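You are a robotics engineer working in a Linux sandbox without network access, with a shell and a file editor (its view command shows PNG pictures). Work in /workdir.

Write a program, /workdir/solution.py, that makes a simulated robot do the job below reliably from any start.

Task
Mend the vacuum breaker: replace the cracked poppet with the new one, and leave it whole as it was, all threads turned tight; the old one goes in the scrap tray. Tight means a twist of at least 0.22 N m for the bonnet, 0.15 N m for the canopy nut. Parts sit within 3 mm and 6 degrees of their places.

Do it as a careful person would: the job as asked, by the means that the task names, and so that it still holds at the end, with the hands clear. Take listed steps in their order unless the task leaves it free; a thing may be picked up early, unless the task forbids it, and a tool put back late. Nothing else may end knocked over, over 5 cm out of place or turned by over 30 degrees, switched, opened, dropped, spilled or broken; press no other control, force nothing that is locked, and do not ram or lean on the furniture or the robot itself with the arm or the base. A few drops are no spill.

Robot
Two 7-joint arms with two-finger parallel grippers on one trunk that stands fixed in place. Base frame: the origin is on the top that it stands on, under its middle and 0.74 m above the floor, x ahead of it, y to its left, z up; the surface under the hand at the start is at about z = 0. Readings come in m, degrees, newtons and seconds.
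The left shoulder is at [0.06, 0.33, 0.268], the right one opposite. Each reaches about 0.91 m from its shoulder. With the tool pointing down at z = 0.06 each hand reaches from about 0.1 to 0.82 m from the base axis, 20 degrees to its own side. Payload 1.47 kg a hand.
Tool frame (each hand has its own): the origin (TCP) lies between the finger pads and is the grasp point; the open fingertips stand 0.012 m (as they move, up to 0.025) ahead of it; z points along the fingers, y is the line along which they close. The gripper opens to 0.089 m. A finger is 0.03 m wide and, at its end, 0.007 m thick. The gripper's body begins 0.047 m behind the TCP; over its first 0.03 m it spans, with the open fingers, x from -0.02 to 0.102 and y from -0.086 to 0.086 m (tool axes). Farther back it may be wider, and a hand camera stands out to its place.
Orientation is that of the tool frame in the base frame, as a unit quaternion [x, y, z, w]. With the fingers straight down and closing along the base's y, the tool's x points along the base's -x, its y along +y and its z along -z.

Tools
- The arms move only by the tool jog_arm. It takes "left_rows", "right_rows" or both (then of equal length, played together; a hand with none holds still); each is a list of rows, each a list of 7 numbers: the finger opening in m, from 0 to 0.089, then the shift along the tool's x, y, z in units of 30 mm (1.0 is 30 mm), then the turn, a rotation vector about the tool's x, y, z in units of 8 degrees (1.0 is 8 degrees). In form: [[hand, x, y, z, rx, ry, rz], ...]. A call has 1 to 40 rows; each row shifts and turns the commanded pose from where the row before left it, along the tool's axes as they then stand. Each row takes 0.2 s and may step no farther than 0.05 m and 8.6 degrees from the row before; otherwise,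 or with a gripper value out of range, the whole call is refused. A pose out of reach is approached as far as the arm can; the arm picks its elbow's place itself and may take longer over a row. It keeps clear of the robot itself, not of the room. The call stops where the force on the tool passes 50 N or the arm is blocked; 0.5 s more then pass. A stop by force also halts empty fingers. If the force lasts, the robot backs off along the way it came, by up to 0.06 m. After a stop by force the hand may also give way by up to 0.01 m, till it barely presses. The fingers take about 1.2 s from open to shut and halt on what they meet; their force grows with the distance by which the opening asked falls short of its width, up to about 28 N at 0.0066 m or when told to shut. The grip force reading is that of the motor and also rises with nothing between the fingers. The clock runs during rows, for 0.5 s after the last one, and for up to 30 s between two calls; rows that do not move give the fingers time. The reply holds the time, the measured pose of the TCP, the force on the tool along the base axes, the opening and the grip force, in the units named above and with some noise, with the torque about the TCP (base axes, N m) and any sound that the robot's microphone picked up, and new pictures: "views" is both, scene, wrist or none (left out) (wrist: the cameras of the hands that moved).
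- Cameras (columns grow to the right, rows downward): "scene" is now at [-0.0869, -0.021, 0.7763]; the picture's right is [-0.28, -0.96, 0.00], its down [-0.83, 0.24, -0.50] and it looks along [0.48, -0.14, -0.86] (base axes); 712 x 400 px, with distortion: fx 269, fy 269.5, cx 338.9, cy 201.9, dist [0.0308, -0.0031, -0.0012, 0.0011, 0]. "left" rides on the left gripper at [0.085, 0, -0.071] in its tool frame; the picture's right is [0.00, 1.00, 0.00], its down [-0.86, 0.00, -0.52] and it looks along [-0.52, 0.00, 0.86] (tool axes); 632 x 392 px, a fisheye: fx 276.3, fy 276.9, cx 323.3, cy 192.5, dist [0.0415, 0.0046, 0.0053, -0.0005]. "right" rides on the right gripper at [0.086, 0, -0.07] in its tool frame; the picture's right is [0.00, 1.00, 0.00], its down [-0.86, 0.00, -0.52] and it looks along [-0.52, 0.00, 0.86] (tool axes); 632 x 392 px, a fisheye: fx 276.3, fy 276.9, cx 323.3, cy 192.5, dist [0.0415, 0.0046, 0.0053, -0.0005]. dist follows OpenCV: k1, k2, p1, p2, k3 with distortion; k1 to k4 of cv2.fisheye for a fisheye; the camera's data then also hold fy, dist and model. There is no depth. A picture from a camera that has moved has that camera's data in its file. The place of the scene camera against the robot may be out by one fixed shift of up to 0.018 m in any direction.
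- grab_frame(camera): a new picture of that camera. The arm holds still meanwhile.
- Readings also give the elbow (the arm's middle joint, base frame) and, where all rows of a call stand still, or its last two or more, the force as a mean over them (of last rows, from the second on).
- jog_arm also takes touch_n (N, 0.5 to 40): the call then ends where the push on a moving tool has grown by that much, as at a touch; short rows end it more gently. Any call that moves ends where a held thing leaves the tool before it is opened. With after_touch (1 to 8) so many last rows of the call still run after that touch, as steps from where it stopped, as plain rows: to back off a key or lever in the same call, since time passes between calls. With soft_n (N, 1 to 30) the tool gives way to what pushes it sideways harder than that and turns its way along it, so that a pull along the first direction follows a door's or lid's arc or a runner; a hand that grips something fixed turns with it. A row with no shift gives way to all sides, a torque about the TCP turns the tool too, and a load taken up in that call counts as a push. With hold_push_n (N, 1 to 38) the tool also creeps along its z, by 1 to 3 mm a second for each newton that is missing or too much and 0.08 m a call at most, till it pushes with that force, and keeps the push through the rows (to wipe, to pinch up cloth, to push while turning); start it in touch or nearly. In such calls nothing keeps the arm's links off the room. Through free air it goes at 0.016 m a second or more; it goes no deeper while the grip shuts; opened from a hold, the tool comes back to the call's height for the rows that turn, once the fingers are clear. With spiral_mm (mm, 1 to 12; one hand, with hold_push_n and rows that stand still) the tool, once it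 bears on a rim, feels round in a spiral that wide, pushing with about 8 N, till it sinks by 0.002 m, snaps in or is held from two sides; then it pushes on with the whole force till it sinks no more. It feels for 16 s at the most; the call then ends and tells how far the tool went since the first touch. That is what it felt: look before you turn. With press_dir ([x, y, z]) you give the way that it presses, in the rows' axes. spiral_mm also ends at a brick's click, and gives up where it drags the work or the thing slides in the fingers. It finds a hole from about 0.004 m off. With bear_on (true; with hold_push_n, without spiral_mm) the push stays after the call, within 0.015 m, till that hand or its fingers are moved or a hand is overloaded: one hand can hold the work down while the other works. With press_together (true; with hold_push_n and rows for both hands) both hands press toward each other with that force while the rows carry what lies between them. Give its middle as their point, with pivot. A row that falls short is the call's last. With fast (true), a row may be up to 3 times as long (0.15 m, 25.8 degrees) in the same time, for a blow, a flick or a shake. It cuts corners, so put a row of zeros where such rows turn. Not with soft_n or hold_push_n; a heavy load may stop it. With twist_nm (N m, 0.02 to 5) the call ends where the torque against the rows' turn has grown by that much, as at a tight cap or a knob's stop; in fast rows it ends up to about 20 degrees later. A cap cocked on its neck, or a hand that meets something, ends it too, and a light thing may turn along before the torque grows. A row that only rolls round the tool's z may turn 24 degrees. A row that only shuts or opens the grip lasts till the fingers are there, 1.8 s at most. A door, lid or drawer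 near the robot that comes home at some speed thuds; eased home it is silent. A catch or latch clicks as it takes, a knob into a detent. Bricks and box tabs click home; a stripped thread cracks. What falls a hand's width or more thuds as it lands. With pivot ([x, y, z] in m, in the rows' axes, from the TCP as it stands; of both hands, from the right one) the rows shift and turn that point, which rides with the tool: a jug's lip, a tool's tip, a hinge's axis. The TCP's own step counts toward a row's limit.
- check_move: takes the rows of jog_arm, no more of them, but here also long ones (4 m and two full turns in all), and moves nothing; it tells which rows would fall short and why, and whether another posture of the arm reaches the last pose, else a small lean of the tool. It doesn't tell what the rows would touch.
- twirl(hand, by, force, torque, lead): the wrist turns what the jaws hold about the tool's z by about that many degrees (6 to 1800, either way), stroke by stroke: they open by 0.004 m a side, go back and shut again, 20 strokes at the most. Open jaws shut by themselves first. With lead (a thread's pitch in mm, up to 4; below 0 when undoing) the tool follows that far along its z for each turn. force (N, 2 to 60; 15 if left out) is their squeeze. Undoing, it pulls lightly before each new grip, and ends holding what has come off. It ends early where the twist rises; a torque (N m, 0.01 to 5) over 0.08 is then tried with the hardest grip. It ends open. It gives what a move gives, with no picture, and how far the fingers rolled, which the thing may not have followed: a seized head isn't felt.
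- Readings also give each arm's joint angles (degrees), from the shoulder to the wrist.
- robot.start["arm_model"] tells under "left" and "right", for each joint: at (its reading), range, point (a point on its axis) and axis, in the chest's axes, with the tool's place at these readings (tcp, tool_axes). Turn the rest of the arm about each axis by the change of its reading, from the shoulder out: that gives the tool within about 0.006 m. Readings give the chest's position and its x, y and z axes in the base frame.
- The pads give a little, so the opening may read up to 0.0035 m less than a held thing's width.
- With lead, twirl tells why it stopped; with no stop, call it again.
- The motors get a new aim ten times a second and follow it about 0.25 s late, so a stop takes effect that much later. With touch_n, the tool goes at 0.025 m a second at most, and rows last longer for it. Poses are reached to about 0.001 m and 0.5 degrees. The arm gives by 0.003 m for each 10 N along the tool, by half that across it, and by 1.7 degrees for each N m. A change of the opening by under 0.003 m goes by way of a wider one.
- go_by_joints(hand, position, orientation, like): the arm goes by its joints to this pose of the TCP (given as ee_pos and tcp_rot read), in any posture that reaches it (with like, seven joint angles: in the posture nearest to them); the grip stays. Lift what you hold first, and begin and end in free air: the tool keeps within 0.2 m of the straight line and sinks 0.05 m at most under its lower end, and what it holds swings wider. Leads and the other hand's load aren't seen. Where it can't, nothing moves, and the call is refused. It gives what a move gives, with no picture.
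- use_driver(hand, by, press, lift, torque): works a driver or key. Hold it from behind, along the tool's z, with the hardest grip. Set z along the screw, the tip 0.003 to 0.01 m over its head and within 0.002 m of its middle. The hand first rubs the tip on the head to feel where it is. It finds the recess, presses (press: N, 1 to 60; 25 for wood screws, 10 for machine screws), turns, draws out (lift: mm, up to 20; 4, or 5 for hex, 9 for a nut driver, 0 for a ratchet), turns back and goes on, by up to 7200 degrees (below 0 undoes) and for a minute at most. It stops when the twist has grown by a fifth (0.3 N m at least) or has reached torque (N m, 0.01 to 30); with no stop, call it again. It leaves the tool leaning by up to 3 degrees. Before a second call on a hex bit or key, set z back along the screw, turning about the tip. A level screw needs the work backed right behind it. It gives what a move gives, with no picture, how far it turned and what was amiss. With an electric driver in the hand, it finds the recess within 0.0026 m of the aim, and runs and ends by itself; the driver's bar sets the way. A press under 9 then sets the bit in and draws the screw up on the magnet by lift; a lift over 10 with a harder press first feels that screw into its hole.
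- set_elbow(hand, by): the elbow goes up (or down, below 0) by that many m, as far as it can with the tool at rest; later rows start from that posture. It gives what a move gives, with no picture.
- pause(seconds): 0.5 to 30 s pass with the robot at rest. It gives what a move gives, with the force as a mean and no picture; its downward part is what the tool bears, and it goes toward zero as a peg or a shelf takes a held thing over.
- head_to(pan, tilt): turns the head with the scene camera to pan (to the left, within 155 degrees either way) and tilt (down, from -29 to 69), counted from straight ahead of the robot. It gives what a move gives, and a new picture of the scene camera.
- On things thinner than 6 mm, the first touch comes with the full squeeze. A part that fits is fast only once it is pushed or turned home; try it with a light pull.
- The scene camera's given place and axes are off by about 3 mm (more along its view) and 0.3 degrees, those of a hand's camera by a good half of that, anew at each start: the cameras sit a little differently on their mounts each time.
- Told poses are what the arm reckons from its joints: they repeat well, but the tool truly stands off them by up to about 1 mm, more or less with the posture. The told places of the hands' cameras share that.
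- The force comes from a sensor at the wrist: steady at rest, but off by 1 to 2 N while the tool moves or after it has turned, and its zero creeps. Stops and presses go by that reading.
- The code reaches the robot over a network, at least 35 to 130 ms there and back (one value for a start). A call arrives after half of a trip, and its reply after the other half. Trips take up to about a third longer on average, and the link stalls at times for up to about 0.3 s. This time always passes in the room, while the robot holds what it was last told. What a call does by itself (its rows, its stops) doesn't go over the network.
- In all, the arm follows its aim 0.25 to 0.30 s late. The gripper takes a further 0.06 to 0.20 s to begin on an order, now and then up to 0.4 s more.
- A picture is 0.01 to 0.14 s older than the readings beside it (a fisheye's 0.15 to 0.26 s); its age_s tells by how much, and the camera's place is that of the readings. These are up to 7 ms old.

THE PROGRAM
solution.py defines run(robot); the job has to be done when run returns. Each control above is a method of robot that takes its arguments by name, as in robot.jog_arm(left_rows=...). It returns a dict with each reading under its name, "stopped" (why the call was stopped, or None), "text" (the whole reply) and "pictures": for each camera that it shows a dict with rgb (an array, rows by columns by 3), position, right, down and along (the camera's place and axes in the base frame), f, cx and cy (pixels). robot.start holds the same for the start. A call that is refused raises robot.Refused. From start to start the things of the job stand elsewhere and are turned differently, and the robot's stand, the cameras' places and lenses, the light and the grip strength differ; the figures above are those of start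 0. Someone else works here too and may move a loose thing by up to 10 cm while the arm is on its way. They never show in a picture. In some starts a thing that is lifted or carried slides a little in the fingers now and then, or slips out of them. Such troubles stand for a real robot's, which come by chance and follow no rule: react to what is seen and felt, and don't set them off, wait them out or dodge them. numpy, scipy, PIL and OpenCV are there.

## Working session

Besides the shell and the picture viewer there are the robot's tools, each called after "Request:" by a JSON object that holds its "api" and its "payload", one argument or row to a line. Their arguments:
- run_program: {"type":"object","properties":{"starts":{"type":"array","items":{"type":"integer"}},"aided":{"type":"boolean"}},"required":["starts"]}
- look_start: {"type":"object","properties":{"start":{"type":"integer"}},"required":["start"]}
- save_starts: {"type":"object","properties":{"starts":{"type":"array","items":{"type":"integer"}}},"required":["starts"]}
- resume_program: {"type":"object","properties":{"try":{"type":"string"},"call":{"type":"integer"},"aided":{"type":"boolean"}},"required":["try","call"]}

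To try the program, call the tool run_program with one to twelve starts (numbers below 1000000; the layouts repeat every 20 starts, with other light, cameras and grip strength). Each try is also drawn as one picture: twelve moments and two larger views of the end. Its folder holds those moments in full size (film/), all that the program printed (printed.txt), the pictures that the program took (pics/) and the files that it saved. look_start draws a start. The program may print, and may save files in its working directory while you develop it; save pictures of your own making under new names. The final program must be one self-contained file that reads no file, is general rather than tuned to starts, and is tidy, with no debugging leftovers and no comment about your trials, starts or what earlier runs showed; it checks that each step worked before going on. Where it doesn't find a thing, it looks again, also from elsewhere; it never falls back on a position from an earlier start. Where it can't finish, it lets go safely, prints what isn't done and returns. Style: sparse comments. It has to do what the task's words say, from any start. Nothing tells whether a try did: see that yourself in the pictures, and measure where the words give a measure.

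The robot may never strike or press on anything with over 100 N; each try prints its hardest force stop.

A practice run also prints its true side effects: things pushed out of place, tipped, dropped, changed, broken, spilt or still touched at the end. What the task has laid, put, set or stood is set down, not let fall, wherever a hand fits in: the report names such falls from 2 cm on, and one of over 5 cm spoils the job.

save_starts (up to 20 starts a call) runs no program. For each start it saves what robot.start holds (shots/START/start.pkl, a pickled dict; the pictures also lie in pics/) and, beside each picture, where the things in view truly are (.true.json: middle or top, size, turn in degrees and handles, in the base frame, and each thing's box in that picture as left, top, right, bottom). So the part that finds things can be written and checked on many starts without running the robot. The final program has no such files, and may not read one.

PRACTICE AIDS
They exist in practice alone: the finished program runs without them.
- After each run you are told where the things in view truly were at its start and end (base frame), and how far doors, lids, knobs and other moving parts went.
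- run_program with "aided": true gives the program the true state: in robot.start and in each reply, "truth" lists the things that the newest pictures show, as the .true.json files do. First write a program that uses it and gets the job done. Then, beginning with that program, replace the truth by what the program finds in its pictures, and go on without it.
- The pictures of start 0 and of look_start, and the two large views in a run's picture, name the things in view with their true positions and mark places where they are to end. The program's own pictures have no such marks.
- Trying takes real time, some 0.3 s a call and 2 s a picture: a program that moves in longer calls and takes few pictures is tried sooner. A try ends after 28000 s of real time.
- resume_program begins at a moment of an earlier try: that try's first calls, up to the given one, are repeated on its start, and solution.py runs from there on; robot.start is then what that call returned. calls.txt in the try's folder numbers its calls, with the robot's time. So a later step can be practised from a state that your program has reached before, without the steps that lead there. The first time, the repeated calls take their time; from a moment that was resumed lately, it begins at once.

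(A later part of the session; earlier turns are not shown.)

```bash
cd /workdir && cat src/c_fit.py src/d_bench.py
```

```text
def cast(part, eye, targets):
    """Rays from the eye through the targets, in the part's frame: depth, drum and flatness of what each hits."""
    rays = targets - eye
    a, b = np.sum(rays[:, :2] ** 2, 1) + 1e-12, rays[:, :2] @ eye[:2]
    depths, flats = [], []
    for radius, bottom, top, _ in part.drums:
        root = np.sqrt(np.maximum(b * b - a * (eye[:2] @ eye[:2] - radius ** 2), 0))
        near, far = np.sort(np.subtract([[bottom], [top]], eye[2]) / (rays[:, 2] + 1e-12), 0)
        enter, leave = np.maximum(near, (-b - root) / a), np.minimum(far, (-b + root) / a)
        depths.append(np.where(enter < leave, enter, np.inf))
        flats.append(enter == near)
    drum = np.argmin(depths, 0)
    return np.min(depths, 0), drum, np.choose(drum, flats)


def edge_strength(view, points, tangents, blur):
    pixels = view.project(points)
    u, v = unit(view.project(points + 1e-4 * tangents) - pixels).T
    xx, xy, yy = view.sample(view.tensor(blur), pixels).T
    across = xx * v * v - 2 * xy * u * v + yy * u * u
    strength = np.sqrt(np.maximum(2 * across - xx - yy, 0)) * np.hypot(blur, 0.8)
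    return strength / (strength + 0.06)


class Sketch:
    """What a part would look like in one view; it stays valid for poses nearby."""

    def __init__(self, part, pose, view):
        self.view = view
        self.axes = frame(pose.axis)
        eye = (view.origin - pose.foot) @ self.axes
        self.draw_edges(part, eye)
        self.draw_patches(part, eye)
        self.edge_weights *= view.at(view.clear, pose.foot + self.edges)
        self.edge_total = np.maximum(self.edge_weights, 0).sum() + 1e-6

    def draw_edges(self, part, eye):
        points, tangents, weights = [], [], []
        for radius, height, weight in part.rings:
            ring = circle(radius, height, int(20 + 1200 * radius))
            points += [ring]
            tangents += [np.cross(UP, ring) / radius]
            weights += [weight] * len(ring)
        for radius, bottom, top, _ in part.drums:
            spread = np.arccos(min(radius / (np.hypot(*eye[:2]) + 1e-9), 1))
            for angle in np.arctan2(eye[1], eye[0]) + np.array([-spread, spread]):
                line = lattice([radius * np.cos(angle)], [radius * np.sin(angle)],
                               np.arange(bottom + 0.002, top, 0.004)).reshape(-1, 3)
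                points += [line]
                tangents += [np.tile(UP, (len(line), 1))]
                weights += [min(spread, 1)] * len(line)
        points = np.vstack(points)
        seen = cast(part, eye, points)[0] > 0.997
        self.edges, self.tangents = points[seen] @ self.axes.T, np.vstack(tangents)[seen] @ self.axes.T
        self.edge_weights = np.array(weights, float)[seen]

    def draw_patches(self, part, eye):
        centre = part.height / 2 * UP
        steps = np.linspace(-1.3, 1.3, 26) * np.hypot(part.radius, part.height / 2)
        points = centre + lattice(steps, steps, [0]).reshape(-1, 3) @ frame(unit(eye - centre)).T
        depth, drum, flat = cast(part, eye, points)
        inside = np.isfinite(depth)
        border = ndimage.binary_dilation(inside.reshape(26, 26), iterations=3).ravel() & ~inside
        hits = eye + (points - eye)[inside] * depth[inside, None]
        normals = np.where(flat[inside, None], np.sign(eye - hits) * UP, unit(hits * (1 - UP)))
        self.inside, self.border = hits @ self.axes.T, points[border] @ self.axes.T
        self.weights = 0.2 + np.maximum(normals @ self.axes[2], 0)  # upright sides mirror the mat
        self.tints = np.array([drum[3] for drum in part.drums])[drum[inside]]

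    def colour_match(self, feet):
        """For each place: how well the part's colours fill its shape and end there, and the share in view."""
        view = self.view
        inner, outer = view.project(feet[:, None] + self.inside), view.project(feet[:, None] + self.border)
        shown, around = view.sample(view.clear, inner) * self.weights, view.sample(view.clear, outer)
        filled = spilt = 0
        for tint in set(self.tints):
            own = self.tints == tint
            filled += np.sum(shown[:, own] * view.sample(view.tints[tint], inner[:, own]), 1)
            spilt += np.average(own, weights=self.weights) * np.sum(around * view.sample(view.tints[tint], outer), 1)
        match = filled / (shown.sum(1) + 1e-6) * (1 - spilt / (around.sum(1) + 1e-6))
        return match, shown.sum(1) / self.weights.sum()

    def edge_match(self, foot, blur, turn=np.eye(3)):
        strength = edge_strength(self.view, foot + self.edges @ turn.T, self.tangents @ turn.T, blur)
        return strength @ self.edge_weights / (self.edge_total + 5)


def climb(score, size, step=1.5, blurs=(2.4, 0.8)):
    """Maximises score(values, blur) from zero, first on blurred edges and then on sharp ones."""
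    values = np.zeros(size)
    for blur in blurs:
        simplex = values + np.vstack([np.zeros(size), np.eye(size)]) * step * blur / 2.4
        values = minimize(lambda trial: -score(trial, blur), values, method="Nelder-Mead",
                          options={"initial_simplex": simplex, "xatol": 0.04, "fatol": 1e-3}).x
    return values


def calibrate(views, breaker):
    """From views all round the whole breaker: its axis, the error of the camera's place and how well they fit."""
    sketches = [(Sketch(part, Pose(breaker + part.seat * UP, UP), view), part)
                for view in views for part in (NUT, CANOPY)]

    def score(values, blur):
        axis, shift = breaker + [*values[:2] / 1000, 0], values[2:] / 1000
        placed = [(sketch, axis + part.seat * UP - sketch.view.tool @ shift) for sketch, part in sketches]
        if blur > 3:
            return np.mean([sketch.colour_match(foot[None])[0] for sketch, foot in placed]) - 200 * shift @ shift
        return np.mean([sketch.edge_match(foot, blur) for sketch, foot in placed])

    values = climb(score, 5, blurs=(6, 2.4, 0.8))
    return breaker + [*values[:2] / 1000, 0], values[2:] / 1000, score(values, 0.8)


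def colour_score(sketches, feet):
    match, shown = np.swapaxes([sketch.colour_match(feet) for sketch in sketches], 0, 1)
    return np.sum(match * shown ** 2, 0) / (np.sum(shown ** 2, 0) + 0.05)


def edge_score(sketches, foot, blur=0.8, turn=np.eye(3)):
    return np.average([sketch.edge_match(foot, blur, turn) for sketch in sketches],
                      weights=[sketch.edge_total for sketch in sketches])


def refine(part, views, pose, shifts=np.eye(3)[:2], turns=(), step=2.0, blurs=(2.4, 0.8)):
    """Fits the part's edges, letting it shift along and turn about the given directions."""
    moves = np.array([[*shift / 1000, 0, 0, 0] for shift in shifts] + [[0, 0, 0, *turn / 30] for turn in turns])
    sketches = [Sketch(part, pose, view) for view in views]

    def placed(values):
        move = values @ moves
        turn = cv2.Rodrigues(move[3:])[0]
        return middle(part, pose) + move[:3] - turn @ pose.axis * part.height / 2, turn

    def score(values, blur):
        foot, turn = placed(values)
        return edge_score(sketches, foot, blur, turn)

    foot, turn = placed(climb(score, len(moves), step, blurs))
    return judge(part, views, Pose(foot, turn @ pose.axis))


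def judge(part, views, pose):
    sketches = [Sketch(part, pose, view) for view in views]
    edge = edge_score(sketches, pose.foot)
    return Find(edge * (colour_score(sketches, pose.foot[None])[0] + 0.15), pose, edge)


def scan(part, views, feet, axis=UP, count=3):
    """The best few of the places by colour."""
    radius, _, top, _ = max(part.drums)
    core = circle(0.65 * radius, top, 8) @ frame(axis).T
    hints = [view.at(np.max([view.tints[drum[3]] for drum in part.drums], 0) * view.clear, feet[:, None] + core).mean(1)
             for view in views]
    feet = feet[np.max(hints, 0) > 0.25]
    scores = np.zeros(len(feet))
    tiles = np.floor((feet - feet.min(0, initial=9))[:, :2] / 0.05) @ [1, 1000]
    for tile in np.unique(tiles):
        here = tiles == tile
        pose = Pose(feet[here].mean(0), axis)
        scores[here] = colour_score([Sketch(part, pose, view) for view in views], feet[here])
    best = []
    while len(best) < count and scores.max(initial=0) > 0.1:
        foot = feet[scores.argmax()]
        best.append(Find(scores.max(), Pose(foot, axis)))
        scores[np.linalg.norm(feet - foot, axis=1) < 0.6 * part.radius] = 0
    return best


def upright_fits(part, views, feet, count=3):
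    return [refine(part, views, guess.pose) for guess in scan(part, views, feet, UP, count)]


def leaning(angle, step=360):
    """Axes that lean by the angle, all round."""
    headings = range(0, 360, step if angle % 180 else 360)
    return [Rotation.from_euler("yz", [angle, heading], degrees=True).apply(UP) for heading in headings]


def scan_leaning(part, views, spots, angle):
    """The best guesses for the part leaning by the angle with its middle over one of the spots."""
    for axis in leaning(angle, 20):
        points = surface(part, Pose(np.zeros(3), axis))
        feet = spots - points.mean(0) * FLAT - points[:, 2].min() * UP
        yield from scan(part, views, feet, axis, 6 if angle % 180 else 10)


def fit_resting(part, views, pose):
    if not 10 < lean(pose.axis) < 170:
        return refine(part, views, pose)
    rough = refine(part, views, pose, turns=[UP], blurs=[2.4])
    return refine(part, views, rough.pose, turns=[UP])


def fit_freely(part, views, pose):
    for step in (4, 2):
        find = refine(part, views, pose, np.eye(3), frame(pose.axis).T[:2], step)
        pose = find.pose
    return find._replace(score=0.8 * find.score)


def fit_propped(part, views, pose):
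    """Lets the part rise and lean, as where it lies on something."""
    find = fit_freely(part, views, pose)
    rise = surface(part, find.pose)[:, 2].min() - surface(part, pose)[:, 2].min()
    plain = rise < 0.004 and any(abs(lean(find.pose.axis) - angle) < 7 for angle in (0, *part.leans))
    return find._replace(score=0) if plain or rise < -0.004 else find


def perched_fits(part, views, breaker):
    """The part back in its place on the breaker, or hanging askew on top of it."""
    seated = fit_resting(part, views, Pose(breaker + part.level(part.thread) * UP, UP))
    heights = np.arange(part.seat - 0.01, part.entry + 0.01, 0.005) + part.height / 2
    middles = np.vstack([disc(breaker + height * UP, 0.028, 0.004) for height in heights])
    guesses = [guess for axis in leaning(0) + leaning(20, 60) + leaning(45, 40)
               for guess in scan(part, views, middles - axis * part.height / 2, axis, 1)]
    finds = [fit_freely(part, views, guess.pose) for guess in ranked(guesses)[:5]]
    return finds + [seated._replace(score=1.2 * seated.score * (apart(seated.pose.foot, breaker) < 0.003))]


def fit_held(part, view, pose):
    """Between the pads a part can only slide and tip in their plane."""
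    sideways, across, along = view.tool.T
    sketch = Sketch(part, pose, view)
    feet = [pose.foot + x * sideways + z * along
            for x in np.arange(-0.01, 0.0101, 0.001) for z in np.arange(-0.009, 0.0141, 0.001)]
    foot = max(feet, key=lambda trial: sketch.edge_match(trial, 0.8))
    slid = refine(part, [view], pose._replace(foot=foot), [sideways, along], [across], 1.5, [0.8])
    steady = refine(part, [view], pose, [sideways], (), 1.5, [0.8])
    same = np.linalg.norm(slid.pose.foot - steady.pose.foot) < 0.0022 and slid.pose.axis @ pose.axis > 0.999
    return steady if same or steady.edge > slid.edge else slid


def fit_on_axis(part, views, pose):
    """The part on the breaker's axis, at or above the given height."""
    sketches = [Sketch(part, pose, view) for view in views]
    feet = pose.foot + np.arange(-0.004, 0.02, 0.001)[:, None] * UP
    foot = max(feet, key=lambda trial: edge_score(sketches, trial))
    return refine(part, views, pose._replace(foot=foot), np.eye(3), (), 1.5, [0.8])


class Bench:
    """A chart of the bench top: a cell is free where the mat shows in enough pictures."""

    CELL = 0.005
    CORNER = np.array([-0.15, -0.7])

    def __init__(self):
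        self.cells = lattice(np.arange(self.CORNER[0], 0.8, self.CELL),
                             np.arange(self.CORNER[1], 0.6, self.CELL), [0])[:, :, 0]
        self.heights = np.zeros(self.cells.shape[:2], np.float32)

    def chart(self, views, known):
        """Leaves out the known things. The wider a covered patch, the taller it is taken to be."""
        votes, layers = 0, np.array([self.cells, self.cells + 0.03 * UP])
        for view in views:
            mat = view.tints["mat"] - 0.4
            for points in known:
                view.paint(mat, points, 0.05)
            votes = votes + view.at(mat * view.clear, layers)
        covered = ndimage.binary_opening(votes.min(0) <= 0, border_value=1)
        depth = self.distance(~covered)
        broad, wide = (self.distance(depth > size) < size for size in (0.035, 0.075))
        steep = np.minimum(0.02 + 2.7 * self.distance(~wide), 0.27)
        self.heights = np.select([wide, broad, covered], [steep, 0.1, 0.055]).astype(np.float32)

    def around(self, point, radius):
        return apart(self.cells, point) <= radius

    def patch(self, point):
        """The covered cells that hang together round the point."""
        labels = ndimage.label(((self.heights > 0) | self.around(point, 0.045)) & self.around(point, 0.13))[0]
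        return labels == labels[self.index(point)]

    def index(self, points):
        index = np.rint((points[..., :2] - self.CORNER) / self.CELL).astype(int)
        return tuple(np.moveaxis(np.clip(index, 0, np.array(self.heights.shape) - 1), -1, 0))

    def distance(self, marked):
        if not marked.any():
            return np.full(marked.shape, np.inf)
        return ndimage.distance_transform_edt(~marked) * self.CELL

    def widen(self, heights, margin):
        steps = np.arange(-round(margin / self.CELL), round(margin / self.CELL) + 1) * self.CELL
        return cv2.dilate(heights, (np.hypot(*np.meshgrid(steps, steps)) < margin + 0.002).astype(np.uint8))

    def find_tray(self, views):
        rim = self.cells + 0.9 * TRAY_TOP * UP
        shown = sum(view.at(view.clear, rim) for view in views)
        red = sum(view.at(view.tints["red"] * view.clear, rim) for view in views)
        steps = np.arange(-18, 19) * self.CELL
        best = (0.45, None)
        for yaw in range(0, 180, 10):
            depth = tray_depth(Tray(0, yaw), lattice(steps, steps, [0])[:, :, 0])
            zones = [np.float32(np.abs(depth - inset) < 0.008) for inset in (0.008, -0.012)]
            filled, spilt = (cv2.filter2D(red, -1, zone) / (cv2.filter2D(shown, -1, zone) + 15) for zone in zones)
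            scores = filled - spilt
            if scores.max() > best[0]:
                best = (scores.max(), Tray(self.best(scores), yaw))
        return best[1]

    def best(self, scores):
        return self.cells[np.unravel_index(scores.argmax(), scores.shape)]
```

```bash
cd /workdir && cat src/e_arm.py src/g_job.py
```

```text
def raised(aim, height):
    return aim._replace(position=aim.position + height * UP)


def forward_kinematics(start, hand, angles):
    model = start["arm_model"][hand]
    position, axes = np.array(model["tcp"], float), np.array(model["tool_axes"], float)
    for angle, at, point, axis in reversed(list(zip(angles, model["at"], model["point"], model["axis"]))):
        turn = Rotation.from_rotvec(np.radians(angle - at) * np.array(axis))
        position, axes = turn.apply(position - point) + point, turn.apply(axes)
    chest = np.array(start["chest axes"])
    return start["chest position"] + position @ chest, Rotation.from_matrix((axes @ chest).T)


class Arm:
    """The left arm. An aim's roll is about its last joint's angle; its pitch tips the camera side down."""

    UPPER_ARM, FOREARM, CRANK, HAND = 0.298, 0.351, 0.076, 0.247
    KINK = 12.7
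    EASY_SPOT = np.array([0.25, 0.0, 0.17])

    def __init__(self, robot):
        self.robot = robot
        self.reading = robot.start
        self.shoulder = np.add(robot.start["chest position"], robot.start["arm_model"]["left"]["point"][1])
        self.grip = WIDE
        self.ordered = self.position, self.rotation

    @property
    def position(self):
        return np.array(self.reading["left_ee_pos"], float)

    @property
    def rotation(self):
        return Rotation.from_quat(self.reading["left_tcp_rot"])

    @property
    def opening(self):
        return self.reading["left_opening"]

    @property
    def twist(self):
        return self.reading["left_torque"][2]

    @property
    def aim(self):
        position, rotation = self.ordered
        _, across, along = rotation.as_matrix().T
        pitch = np.degrees(np.arctan2(along @ np.cross(across, UP), -along[2]))
        return Aim(position, self.roll_for(bearing(across) - 90, position), pitch)

    def roll_for(self, yaw, position):
        return wrap(yaw - bearing(position - self.shoulder) - 180)

    def rotation_of(self, aim):
        yaw = aim.roll - self.roll_for(0, aim.position)
        return Rotation.from_euler("ZY", [yaw, 180 - aim.pitch], degrees=True)

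    def backed(self, aim, distance):
        return aim._replace(position=aim.position - distance * self.rotation_of(aim).apply(UP))

    def wrist(self, aim):
        """The place of the sixth joint and its bend with the elbow up; no bend means out of reach."""
        along, outward = self.rotation_of(aim).apply(UP), unit((aim.position - self.shoulder) * FLAT)
        place = aim.position - self.HAND * along - self.CRANK * unit(outward - (outward @ along) * along)
        span = np.linalg.norm(place - self.shoulder)
        if not 0.1 < span < self.UPPER_ARM + self.FOREARM - 0.003:
            return place, 0
        slope = (np.arccos((span ** 2 + self.FOREARM ** 2 - self.UPPER_ARM ** 2) / (2 * span * self.FOREARM))
                 - np.arcsin((place - self.shoulder)[2] / span))
        return place, np.degrees(np.arctan2(-along[2], along @ outward) - slope) - self.KINK

    def line(self, start, goal, step=0.04):
        length = np.linalg.norm(goal.position - start.position)
        swing = wrap(self.roll_for(0, goal.position) - self.roll_for(0, start.position))
        turn = np.hypot(abs(goal.roll - start.roll - swing) + 0.5 * abs(swing), goal.pitch - start.pitch)
        count = int(max(length / step, turn / 7.8)) + 1
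        return [Aim(*(a + (b - a) * (i + 1) / count for a, b in zip(start, goal))) for i in range(count)]

    def chain(self, corners, step=0.04):
        return [aim for start, goal in zip(corners, corners[1:]) for aim in self.line(start, goal, step)]

    def rows(self, aims):
        (position, rotation), rows = self.ordered, []
        for aim in aims:
            back, rotation = rotation.inv(), self.rotation_of(aim)
            shift, turn = back.apply(aim.position - position), np.degrees((back * rotation).as_rotvec())
            rows.append([float(value) for value in (self.grip, *shift / 0.03, *turn / 8)])
            position = aim.position
        return rows

    def jog(self, rows, **options):
        """Plays the rows and tells why they were cut short, if they were."""
        for i in range(0, len(rows), 40):
            self.reading = self.robot.jog_arm(left_rows=rows[i:i + 40], **options)
            self.track(rows[i:i + 40], "hold_push_n" in options)
            if self.reading["stopped"]:
                break
        return self.reading["stopped"]

    def track(self, rows, pressed):
        """Rows count from the ordered pose, which the measured one only scatters around."""
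        position, rotation = self.ordered
        for row in np.array(rows):
            position = position + rotation.apply(0.03 * row[1:4])
            rotation = rotation * Rotation.from_rotvec(np.radians(8 * row[4:]))
        stopped = self.reading["stopped"] or ""
        if stopped or pressed:
            position = position * FLAT + self.position * UP
        error = self.position - position
        astray = np.any(np.abs(error) > [0.0025, 0.0025, 0.008]) or (rotation.inv() * self.rotation).magnitude() > 0.06
        if astray or stopped and "row's line" not in stopped:
            position, rotation = self.position, self.rotation
        self.ordered = position, rotation

    def trim(self):
        """In free air, draws the reckoned order a little toward the measured pose."""
        position, rotation = self.ordered
        turn = (rotation.inv() * self.rotation).as_rotvec()
        self.ordered = position + 0.3 * (self.position - position), rotation * Rotation.from_rotvec(0.3 * turn)

    def rest(self, count=1, **options):
        self.jog([[float(self.grip), 0, 0, 0, 0, 0, 0]] * count, **options)

        if opening != self.grip:
            self.grip = opening
            self.rest()

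    def can_follow(self, aims):
        sparse = aims[::-1][::len(aims) // 40 + 1][::-1]
        try:
            return "every row is in reach" in self.robot.check_move(left_rows=self.rows(sparse))["text"]
        except self.robot.Refused:
            return False

    def move(self, goal, step=0.04, **options):
        return self.jog(self.rows(self.line(self.aim, goal, step)), **options)

    def level(self):
        """Takes out any sideways tilt, which an aim cannot express."""
        turn = np.degrees((self.ordered[1].inv() * self.rotation_of(self.aim)).as_rotvec())
        count = int(np.linalg.norm(turn) / 2)
        self.jog([[float(self.grip), 0, 0, 0, *(turn / count / 8).tolist()] for _ in range(count)])

    def reset_posture(self):
        like = [float(-bearing(self.position - self.shoulder)), 0, 0, 100, 0, 75, float(self.aim.roll)]
        self.reading = self.robot.go_by_joints(hand="left", position=self.position.tolist(), like=like,
                                               orientation=self.rotation_of(self.aim).as_quat().tolist())
        self.rest()
        self.ordered = self.position, self.rotation

    def miss(self, goal):
        """The distance from the goal, with a degree counted as a millimetre."""
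        turn = (self.rotation.inv() * self.rotation_of(goal)).magnitude()
        return max(np.linalg.norm(self.position - goal.position), np.degrees(turn) / 1000)

    def turn(self, angle, pitch=0.0, rate=23, pull=0.0, **options):
        """Rolls about the tool's axis, anticlockwise from above, rising by the pitch for each turn."""
        count = int(abs(angle) / rate) + 1
        grip, step = float(self.grip), float(angle / count)
        rows = [[grip, 0, 0, -pitch * step / 360 / 0.03, 0, 0, -step / 8]] * count
        if pull:
            rows += [[grip, 0, 0, -share * pull / 0.03, 0, 0, 0] for share in (0, 0.5, 0.5, 0)]
        return self.jog(rows, **options)


class Repair(Handler):
    """The steps of the job."""

    SWING = 150

    def clear_right_arm(self):
        wrist = float(np.clip(self.robot.start["right_joint angles"][6], -120, 120))
        for base, elbow in ((30, 35), (20, 45), (35, 50)):
            angles = [base, 0, 0, elbow, 0, 100, wrist]
            position, rotation = forward_kinematics(self.robot.start, "right", angles)
            try:
                self.robot.go_by_joints(hand="right", position=position.tolist(),
                                        orientation=rotation.as_quat().tolist(), like=angles)
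                return
            except self.robot.Refused:
                continue

    def circle_breaker(self):
        views = []
        for roll, height in ((-135, 0.26), (-45, 0.26), (45, 0.26), (135, 0.26), (120, 0.21), (0, 0.21), (-120, 0.21)):
            if views:
                self.arm.turn(roll - self.arm.aim.roll)
            if self.arm.miss(Aim(self.breaker + height * UP, roll)) > 0.005:
                self.travel(Aim(self.breaker + height * UP, roll))
            views.append(self.look())
        return views

    def locate(self, whole):
        self.clear_right_arm()
        self.breaker = self.find_breaker()
        self.circle_views = self.circle_breaker()
        for guess in scan(whole, self.circle_views, disc(self.breaker, 0.03)):
            axis, on_hand, quality = calibrate(self.circle_views, guess.pose.foot)
            if quality > 0.33:
                self.breaker, self.camera_error = axis, (on_hand, np.zeros(3))
                self.circle_views = [view.correct(*self.camera_error) for view in self.circle_views]
                self.places = {part: self.on_axis(part.seat) for part in (OLD, BONNET, CANOPY, NUT)}
                return
        raise Trouble(f"the {whole.name} does not look as expected")

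    def survey(self, spare):
        front, views = self.breaker - [0.14, 0, 0], []
        for spot, rolls in ((front + [0, 0.1, 0], [-90]), (front - [0, 0.07, 0], [0, 100])):
            views += [self.look() for _ in self.lookouts([spot], rolls)]
        far = self.circle_views[:4] + views
        self.tray = self.bench.find_tray([view.without(self.breaker_points()) for view in far])
        self.tray = self.tray or self.search_tray(front)
        find = best_of(self.bench_fits(spare, far, 0.6))
        if find.score > self.SURE:
            self.places[spare] = find.pose
        else:
            self.search(spare, front)
        known = self.breaker_points(), tray_corners(self.tray), surface(spare, self.places[spare])
        self.bench.chart(self.circle_views + views, known)
        self.first_views = [view.without(known[0], known[2]) for view in self.circle_views + views]

    def feel_axis(self, part):
        """Shutting on the part draws the hand onto the axis along the line of the fingers."""
        lines, offsets = [], []
        for roll in (-20, -80, -140):
            self.grip_mounted(part, roll, part.seat)
            self.arm.rest(2)
            lines.append(self.arm.rotation.apply([0, 1, 0])[:2])
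            offsets.append(lines[-1] @ (self.arm.position - self.breaker)[:2])
        shift = np.append(np.linalg.lstsq(lines, offsets, rcond=None)[0], 0)
        on_hand, in_room = self.camera_error
        self.breaker, self.camera_error = self.breaker + shift, (on_hand, in_room + shift)

    def axis_aim(self, part, roll, foot):
        return Aim(self.breaker + (foot + part.hold + fingertip(part.width)) * UP, roll)

    def above_mounted(self, part, roll):
        top = max(part.level(part.thread) + part.height, part.entry)
        return self.axis_aim(part, roll, top + 0.016 - part.hold)

    def grip_mounted(self, part, roll, foot):
        """Takes a new grip on a part that sits on the breaker; returns the twist read with open fingers."""
        grasp = self.axis_aim(part, roll, foot)
        if self.held:
            self.release(self.on_axis(foot))
            self.arm.turn(roll - self.arm.aim.roll)
            self.arm.trim()
            self.arm.move(grasp)
        else:
            self.arm.set_grip(part.width + (0.006 if part in (OLD, NEW) else 0.014))
            self.travel(self.above_mounted(part, roll))
            self.arm.move(grasp, 0.004, touch_n=4)
        if self.arm.miss(grasp) > 0.005:
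            if part in self.handled:
                self.places.pop(part)
            raise Trouble(f"the fingers do not get round the {part.name}")
        idle = self.arm.twist
        self.arm.set_grip(0)
        self.hold(part, self.on_axis(foot))
        self.check_grip()
        return idle

    def unscrew(self, part, foot):
        """Strokes are sized so that the thread runs out within one, not between two."""
        count = int(np.ceil((part.thread + 120) / (2 * self.SWING)))
        stroke = (part.thread + 120) / count
        undone = (foot - part.seat) / part.pitch * 360
        for _ in range(count + 4):
            self.grip_mounted(part, -stroke / 2, part.level(undone))
            self.arm.turn(stroke, part.pitch, 20 if undone > 100 else 12, pull=0.004)
            self.check_grip()
            undone += stroke
            if self.arm.miss(self.arm.aim) < 0.0018 and undone > part.thread / 2:
                return
        self.release(self.on_axis(part.level(undone)))
        raise Trouble(f"the {part.name} does not come off")

    def take_off(self, part):
        foot = (self.held_pose() if self.held else self.places[part]).foot[2]
        if part.thread:
            self.unscrew(part, foot)
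        else:
            self.grip_mounted(part, 0, foot)
        self.handled.add(part)
        clear = raised(self.arm.aim, part.entry + 0.018 - self.held_pose().foot[2])
        self.arm.move(clear, 0.005, touch_n=8)
        self.check_grip()
        if self.arm.miss(clear) > 0.005:
            self.release(self.held_pose())
            raise Trouble(f"the {part.name} sticks")

    def insert(self, part):
        rest = part.level(part.thread)
        self.travel(self.upright_at(self.breaker + (part.entry + 0.018) * UP))
        self.inspect_held()
        home = self.upright_at(self.breaker + rest * UP)
        depth = part.entry - rest
        self.arm.move(raised(home, depth + 0.008))
        short = self.lower(home, depth + 0.008)
        if short > 0.4 * depth:
            self.arm.rest(3, hold_push_n=4, spiral_mm=3)
            short = self.lower(raised(self.arm.aim, home.position[2] - self.arm.aim.position[2]), depth)
        if short > max(0.4 * depth, 0.004):
            raise Trouble(f"the {part.name} does not go in")

    def tighten(self, part):
        """Goes on in small steps until the twist is there; tells whether it came."""
        idle = self.grip_mounted(part, 60, part.seat)
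        twists = []
        while len(twists) < (18 if max(twists, default=0) > 0.14 else 8):
            self.arm.turn(-4)
            twists.append(self.arm.twist - idle)
            if twists[-1] > part.torque:
                break
        self.check_grip()
        return twists[-1] > 0.75 * part.torque

    def screw(self, part):
        """Tells whether the part came tight after as many turns as its thread has."""
        left = part.thread
        for _ in range(int(part.thread / self.SWING / 2) + 5):
            self.grip_mounted(part, self.SWING, part.level(left))
            push = {"hold_push_n": 3} if left > part.thread - 500 or left < -100 else {}
            rate = 8 if left == part.thread or left < 2 * self.SWING + 100 else 16
            stopped = self.arm.turn(-2 * self.SWING, part.pitch, rate, twist_nm=0.2, **push)
            self.check_grip()
            left -= self.SWING - self.arm.aim.roll
            if stopped and self.tighten(part):
                return left < 300
        return False

    def confirm(self, part):
        views = [self.look()]
        self.arm.turn(-np.copysign(self.SWING, self.arm.aim.roll))
        find = fit_on_axis(part, views + [self.look()], self.on_axis(part.seat))
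        if find.score < 0.14:
            self.places.pop(part)
            raise Trouble(f"the {part.name} is not in its place")
        if find.pose.foot[2] > part.seat + 0.0035:
            self.places[part] = find.pose
            self.take_off(part)
            raise Trouble(f"the {part.name} does not sit home")

    def remove(self, part):
        self.pick(part)
        if self.mounted(part) or part not in self.handled:
            self.take_off(part)
        if part is OLD:
            self.scrap()
            self.check_scrap()
        else:
            self.park()
            self.sight(part, 0.03)

    def check_scrap(self):
        self.tray_stayed()
        if OLD not in self.places or not self.sight(OLD, 0.12):
            self.search(OLD, self.tray.centre)
        if tray_depth(self.tray, surface(OLD, self.places[OLD])).min() < -0.003:
            raise Trouble(f"the {OLD.name} is not in the tray")

    def install(self, part):
        self.pick(part)
        if self.held:
            self.insert(part)
        if part.thread and not self.screw(part):
            self.take_off(part)
            raise Trouble(f"the {part.name} does not run down its thread")
        if self.held:
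            self.release(self.on_axis(part.seat), 0.005 if part is NEW else 0.012)
            self.arm.move(self.above_mounted(part, self.arm.aim.roll), 0.015)
        else:
            self.travel(self.above_mounted(part, 0))
        self.confirm(part)

    def recheck_tray(self, part):
        if part in self.places and tray_depth(self.tray, self.places[part].foot) > 0:
            next(self.lookouts([self.tray.centre]), None)
            self.check_scrap()
        else:
            self.remove(part)

    def withdraw(self):
        if not self.held:
            self.arm.set_grip(max(self.arm.grip, min(self.arm.opening + 0.006, WIDE)))
        if self.arm.position[2] < 0.22:
            self.arm.move(self.arm.backed(self.arm.aim, 0.03), 0.005, touch_n=8)
        self.arm.level()
        position, roll, pitch = self.arm.aim
        if not self.arm.can_follow([raised(self.arm.aim, 0.08)]):
            freer = position + 0.04 * unit(self.arm.EASY_SPOT - position)
            self.arm.move(Aim(freer, roll, pitch / 3), 0.005, touch_n=5)

    def persist(self, step, part):
        for _ in range(4):
            try:
                return step(part)
            except (Trouble, self.robot.Refused) as trouble:
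                print(f"Trying again: {trouble}.")
                self.withdraw()
        return step(part)

    def leave(self):
        try:
            self.withdraw()
            if self.held:
                self.park()
            self.travel(raised(self.arm.aim, max(0.28 - self.arm.position[2], 0)))
        except (Trouble, self.robot.Refused) as trouble:
            print(f"The hand could not be drawn back fully: {trouble}.")

    def work(self):
        steps = [(self.locate, WHOLE, "find"), (self.survey, NEW, "find"), (self.feel_axis, NUT, "grip")]
        steps += [(self.remove, part, "take off") for part in (NUT, CANOPY, BONNET)] + [(self.remove, OLD, "scrap")]
        steps += [(self.install, part, "fit") for part in (NEW, BONNET, CANOPY, NUT)]
        steps += [(self.recheck_tray, OLD, "check on")]
        try:
            while steps:
                self.persist(*steps[0][:2])
                steps.pop(0)
            print("The vacuum breaker is mended.")
        except (Trouble, self.robot.Refused) as trouble:
            print(f"Stopped: {trouble}. Not done: " + "; ".join(f"{verb} the {part.name}" for _, part, verb in steps))
        self.leave()


def run(robot):
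    Repair(robot).work()
```

```bash
cd /workdir && sed -n 1,250p src/f_hand.py
```

```text
class Rover:
    """Moves the hand over the charted bench and keeps track of where the parts are."""

    ROLLS = range(-150, 151, 15)
    OVER_PARTS = 0.07

    def __init__(self, robot):
        self.robot = robot
        self.arm = Arm(robot)
        self.bench = Bench()
        self.camera_error = np.zeros(3), np.zeros(3)
        self.circle_views = []
        self.first_views = []
        self.breaker = None
        self.tray = None
        self.places = {}
        self.found = defaultdict(list)
        self.rolls = {}
        self.handled = set()
        self.held = None
        self.in_hand = None
        self.stretch = apart(self.bench.cells, self.arm.shoulder)
        self.off_robot = np.min([apart(self.bench.cells, self.arm.shoulder * side)
                                 for side in ([1, 1, 0], [0, 0, 0], [1, -1, 0])], axis=0)

    def on_axis(self, height):
        return Pose(self.breaker + height * UP, UP)

    def mounted(self, part):
        pose = self.places.get(part)
        return pose is not None and apart(pose.foot, self.breaker) < 0.004 and lean(pose.axis) < 10

    def held_pose(self):
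        rotation = self.arm.rotation
        return Pose(self.arm.position + rotation.apply(self.in_hand.foot), rotation.apply(self.in_hand.axis))

    def hold(self, part, pose):
        back = self.arm.rotation.inv()
        self.held = part
        self.in_hand = Pose(back.apply(pose.foot - self.arm.position), back.apply(pose.axis))
        self.in_hand.foot[1] = self.in_hand.axis[1] = 0
        self.places.pop(part, None)

    def grips(self, part):
        return -0.004 < self.arm.opening - part.width < 0.003

    def check_grip(self):
        if self.held and not self.grips(self.held):
            part, self.held = self.held, None
            raise Trouble(f"the {part.name} is not in the fingers")

    def heights(self, without=None):
        heights = self.bench.heights.copy()
        if self.tray:
            depth = tray_depth(self.tray, self.bench.cells)
            tray = np.select([depth > 0.007, depth > -0.004], [TRAY_FLOOR, TRAY_TOP])
            heights = np.maximum(heights, np.float32(tray))
        if self.breaker is not None:
            heights[self.bench.around(self.breaker, BODY_RADIUS + 0.001)] = RIM
        for part, pose in self.places.items():
            if part is not without:
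                points = surface(part, pose)
                np.maximum.at(heights, self.bench.index(points), points[:, 2])
        return heights

    def moving_points(self, opening):
        points = hand_points(opening)
        return np.vstack([points, surface(self.held, self.in_hand)]) if self.held else points

    def open_spot(self, near, within=True):
        """The nearest spot over which the hand can roll without meeting the robot."""
        free = (self.off_robot > 0.19) & (self.bench.cells[..., 0] > 0.1) & within
        return self.bench.best(np.where(free, -apart(self.bench.cells, near), -np.inf))

    def route(self, goal):
        """A way up, over everything in between and down to the goal."""
        heights = self.bench.widen(np.maximum(self.heights(), self.OVER_PARTS), 0.02)
        points = self.moving_points(self.arm.opening)
        start, gates = self.arm.aim, []
        for position, roll, pitch in (start, goal) if self.arm.miss(goal) > 0.02 else ():
            if self.off_robot[self.bench.index(position)] < 0.18:
                gates.append(Aim(self.open_spot(position) + position * UP, roll))
            elif abs(pitch) > 10:
                gates.append(Aim(position, roll))
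        aims = [start] + self.arm.chain([start, *gates, goal], 0.03)
        needs = []
        for aim in aims:
            spread = self.arm.rotation_of(aim).apply(points)
            needs.append(np.max(heights[self.bench.index(aim.position + spread)] - spread[:, 2]) + 0.015)
        needs = np.maximum(ndimage.maximum_filter1d(needs, 3), [aim.position[2] for aim in aims])
        levels = np.minimum(np.maximum.accumulate(needs), np.maximum.accumulate(needs[::-1])[::-1])
        corners = [start] + [raised(aim, level - aim.position[2]) for aim, level in zip(aims, levels)] + [goal]
        return self.arm.chain(corners)

    def travel(self, goal):
        stopped = self.arm.jog(self.arm.rows(self.route(goal) + [goal]))
        if stopped:
            self.arm.rest(5)
        self.check_grip()
        if stopped or self.arm.miss(goal) > 0.005:
            raise Trouble(stopped or "the arm fell short")
        self.arm.trim()

    def unwind(self):
        """Work near the shoulder winds up the joints; they are set back high above the bench."""
        for spot in np.linspace(self.breaker, self.arm.EASY_SPOT * FLAT, 3):
            aim = Aim(spot + 0.33 * UP, np.clip(self.arm.aim.roll, -90, 90))
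            if abs(self.arm.reading["left_joint angles"][2]) > 45 and self.arm.can_follow(self.route(aim)):
                self.travel(aim)
                with suppress(self.robot.Refused):
                    self.arm.reset_posture()
                self.check_grip()

    def choose(self, options, approach, heights, solid=None):
        """The cheapest option with a way in from approach(aim); on that way, what is not solid may be grazed."""
        charts = [self.bench.widen(heights, margin) for margin in (0, 0.005, 0.01, 0.015, 0.025)]
        charts = 1.05 * np.dstack([heights if solid is None else solid] + charts)
        roomy = []
        for option in options:
            aim = option.aim
            wrist, bend = self.arm.wrist(aim)
            if bend < 18 or abs(aim.roll) > 160:
                continue
            spread = self.arm.rotation_of(aim).apply(self.moving_points(option.opening))
            stages = [spread + place for place in np.linspace(approach(aim).position, aim.position, 3)]
            clashes = np.array([np.sum(points[:, 2:] < charts[self.bench.index(points)], 0)
                                for points in [disc(wrist - 0.06 * UP, 0.07, 0.012)] + stages])
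            if not clashes[:, 0].any() and not clashes[:2, 1].any():
                cost = 0.4 * clashes.any(0).sum() ** 2 + np.interp(clashes[:, 1].sum(), [0, 1, 200], [0, 12, 32])
                roomy.append(option._replace(cost=option.cost + cost + abs(aim.roll - self.arm.aim.roll) / 600))
        for option in sorted(roomy, key=lambda entry: entry.cost)[:60]:
            near = approach(option.aim)
            in_and_out = self.arm.chain([near, raised(option.aim, -0.005), near, raised(near, 0.05)])
            if self.arm.can_follow(self.route(near) + in_and_out):
                return option
        return None


class Finder(Rover):
    """Finds the breaker, the tray and the loose parts."""

    SURE, SURE_CLOSE_UP, LIKELY, FAINT = 0.45, 0.4, 0.25, 0.18

    def look(self):
        self.arm.rest(views="wrist")
        self.check_grip()
        return View(self.arm.reading).correct(*self.camera_error)

    def breaker_points(self):
        body = [self.breaker + circle(BODY_RADIUS, height, 24) for height in (0.05, RIM)]
        return np.vstack(body + [surface(part, pose) for part, pose in self.places.items() if self.mounted(part)])

    def bench_view(self):
        view = self.look().without(self.breaker_points())
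        return view.without(surface(self.held, self.held_pose())) if self.held else view

    def lookouts(self, spots, rolls=(-120, 0, 120)):
        """Goes to views from above each of the spots in turn, as near as is handy."""
        handy = (apart(self.bench.cells, self.arm.shoulder) < 0.63) & (self.bench.cells[..., 0] <= self.breaker[0])
        for spot in spots:
            place = self.open_spot(spot, handy) + 0.22 * UP
            for roll in rolls[::1 if self.arm.aim.roll < 0 else -1]:
                aim = Aim(place + (0.04 * UP if self.held else 0), roll)
                if self.arm.can_follow(self.route(aim)):
                    self.travel(aim)
                    yield

    def rounds(self, first):
        offsets = [(-0.14, -0.05, 0), (0, 0, 0), (0, -0.17, 0), (-0.2, -0.2, 0), (-0.17, 0.17, 0), (0, 0.2, 0)]
        return [first] + [spot for spot in self.breaker + offsets if apart(spot, first) > 0.05]

    def find_breaker(self):
        area = disc(np.array([0.36, -0.05, 0]), 0.4, 0.006)
        for y, roll in ((-0.1, -90), (-0.1, 90), (0.1, -90), (-0.2, 0), (0.1, 90), (0, 0)):
            find = best_of(upright_fits(WHOLE, [self.look()], area, 6))
            if find.score > 0.32:
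                return find.pose.foot
            self.travel(Aim(np.array([0.3, y, 0.32]), roll))
        raise Trouble("the vacuum breaker was not found")

    def bench_guesses(self, part, views, reach, angle):
        """By colour alone, best first; less likely where something else is."""
        area = self.bench.around(self.arm.position, reach) & (self.stretch < 0.9) & (self.bench.heights <= 0.15)
        spots = self.bench.cells[area & ~self.bench.around(self.breaker, 0.035)]
        spots[tray_depth(self.tray, spots) > 0, 2] = TRAY_FLOOR
        taken = (self.heights(part) > TRAY_TOP + 0.001) & ~self.bench.patch(self.breaker)

        def promise(guess):
            return guess.score * (1 - 0.8 * taken[self.bench.index(surface(part, guess.pose)[::7])].mean())

        return sorted(scan_leaning(part, views, spots, angle), key=promise, reverse=True)

    def bench_fits(self, part, views, reach, close=False):
        """The part standing on the bench or, once handled, lying on it; what always looked so is something else."""
        views = [view.without(self.breaker_points()) for view in views]
        tray = self.bench.find_tray(views)
        if tray and apart(tray.centre, self.arm.position) < 0.13:
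            self.tray = tray
        handled = part in self.handled
        finds = ranked(fit_resting(part, views, guess.pose) for angle in ((0, *part.leans) if handled else (0,))
                       for guess in self.bench_guesses(part, views, reach, angle)[:18 if close else 8])
        if handled:
            props = self.bench.widen(self.heights(part), 0.005) > 0
            seeds = finds[:3] + (self.bench_guesses(part, views, reach, 40)[:3] if close else [])
            finds += [fit_propped(part, views, seed.pose) for seed in seeds
                      if props[self.bench.index(surface(part, seed.pose))].any()]
        if self.first_views:
            finds = [find._replace(score=find.score - 0.9 * judge(part, self.first_views, find.pose).score)
                     for find in finds if find.score > self.FAINT]
        return finds

    def examine(self, part, find):
        """Close views from three sides tell how a part has come to lie."""
        spot, views = middle(part, find.pose) * FLAT + (self.OVER_PARTS + 0.05) * UP, []
        for rolls in np.array_split(self.ROLLS[::1 if self.arm.aim.roll < 0 else -1], 3):
            options = [Option(Aim(spot, roll), WIDE, abs(roll - rolls.mean()) / 100) for roll in rolls]
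            option = self.choose(options, lambda aim: aim, self.heights())
            if option:
                self.travel(option.aim)
                views.append(self.look())
        return best_of(self.bench_fits(part, views, 0.03, close=True)) if len(views) > 1 else find

    def doubted(self, part, find):
        """What was found at the same place before, and led to another search, counts for less."""
        again = any(apart(middle(part, find.pose), spot) < 0.008 for spot in self.found[part])
        return find._replace(score=find.score * (0.75 if again else 1))

    def search(self, part, near):
        """Looks from one place after another; a weak find is only taken when there is no better one."""
        self.arm.set_grip(WIDE)
        best = Find(self.LIKELY)
        for spot in self.rounds(near):
            views = [self.look() for _ in self.lookouts([spot])]
            if len(views) > 1:
                finds = self.bench_fits(part, views, 0.25)
                if part in self.handled and apart(self.arm.position, self.breaker) < 0.1:
                    finds += perched_fits(part, views, self.breaker)
                find = best_of(self.doubted(part, find) for find in finds)
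                if part in self.handled and find.score > self.FAINT and find.pose.foot[2] < 0.06:
                    find = self.doubted(part, self.examine(part, find))
                best = best_of([best, find])
            if best.score > (self.SURE_CLOSE_UP if part in self.handled else self.SURE):
                break
        if best.pose is None:
            self.found[part].clear()
            raise Trouble(f"the {part.name} was not found")
        self.places[part] = best.pose
        self.found[part].append(middle(part, best.pose))
```

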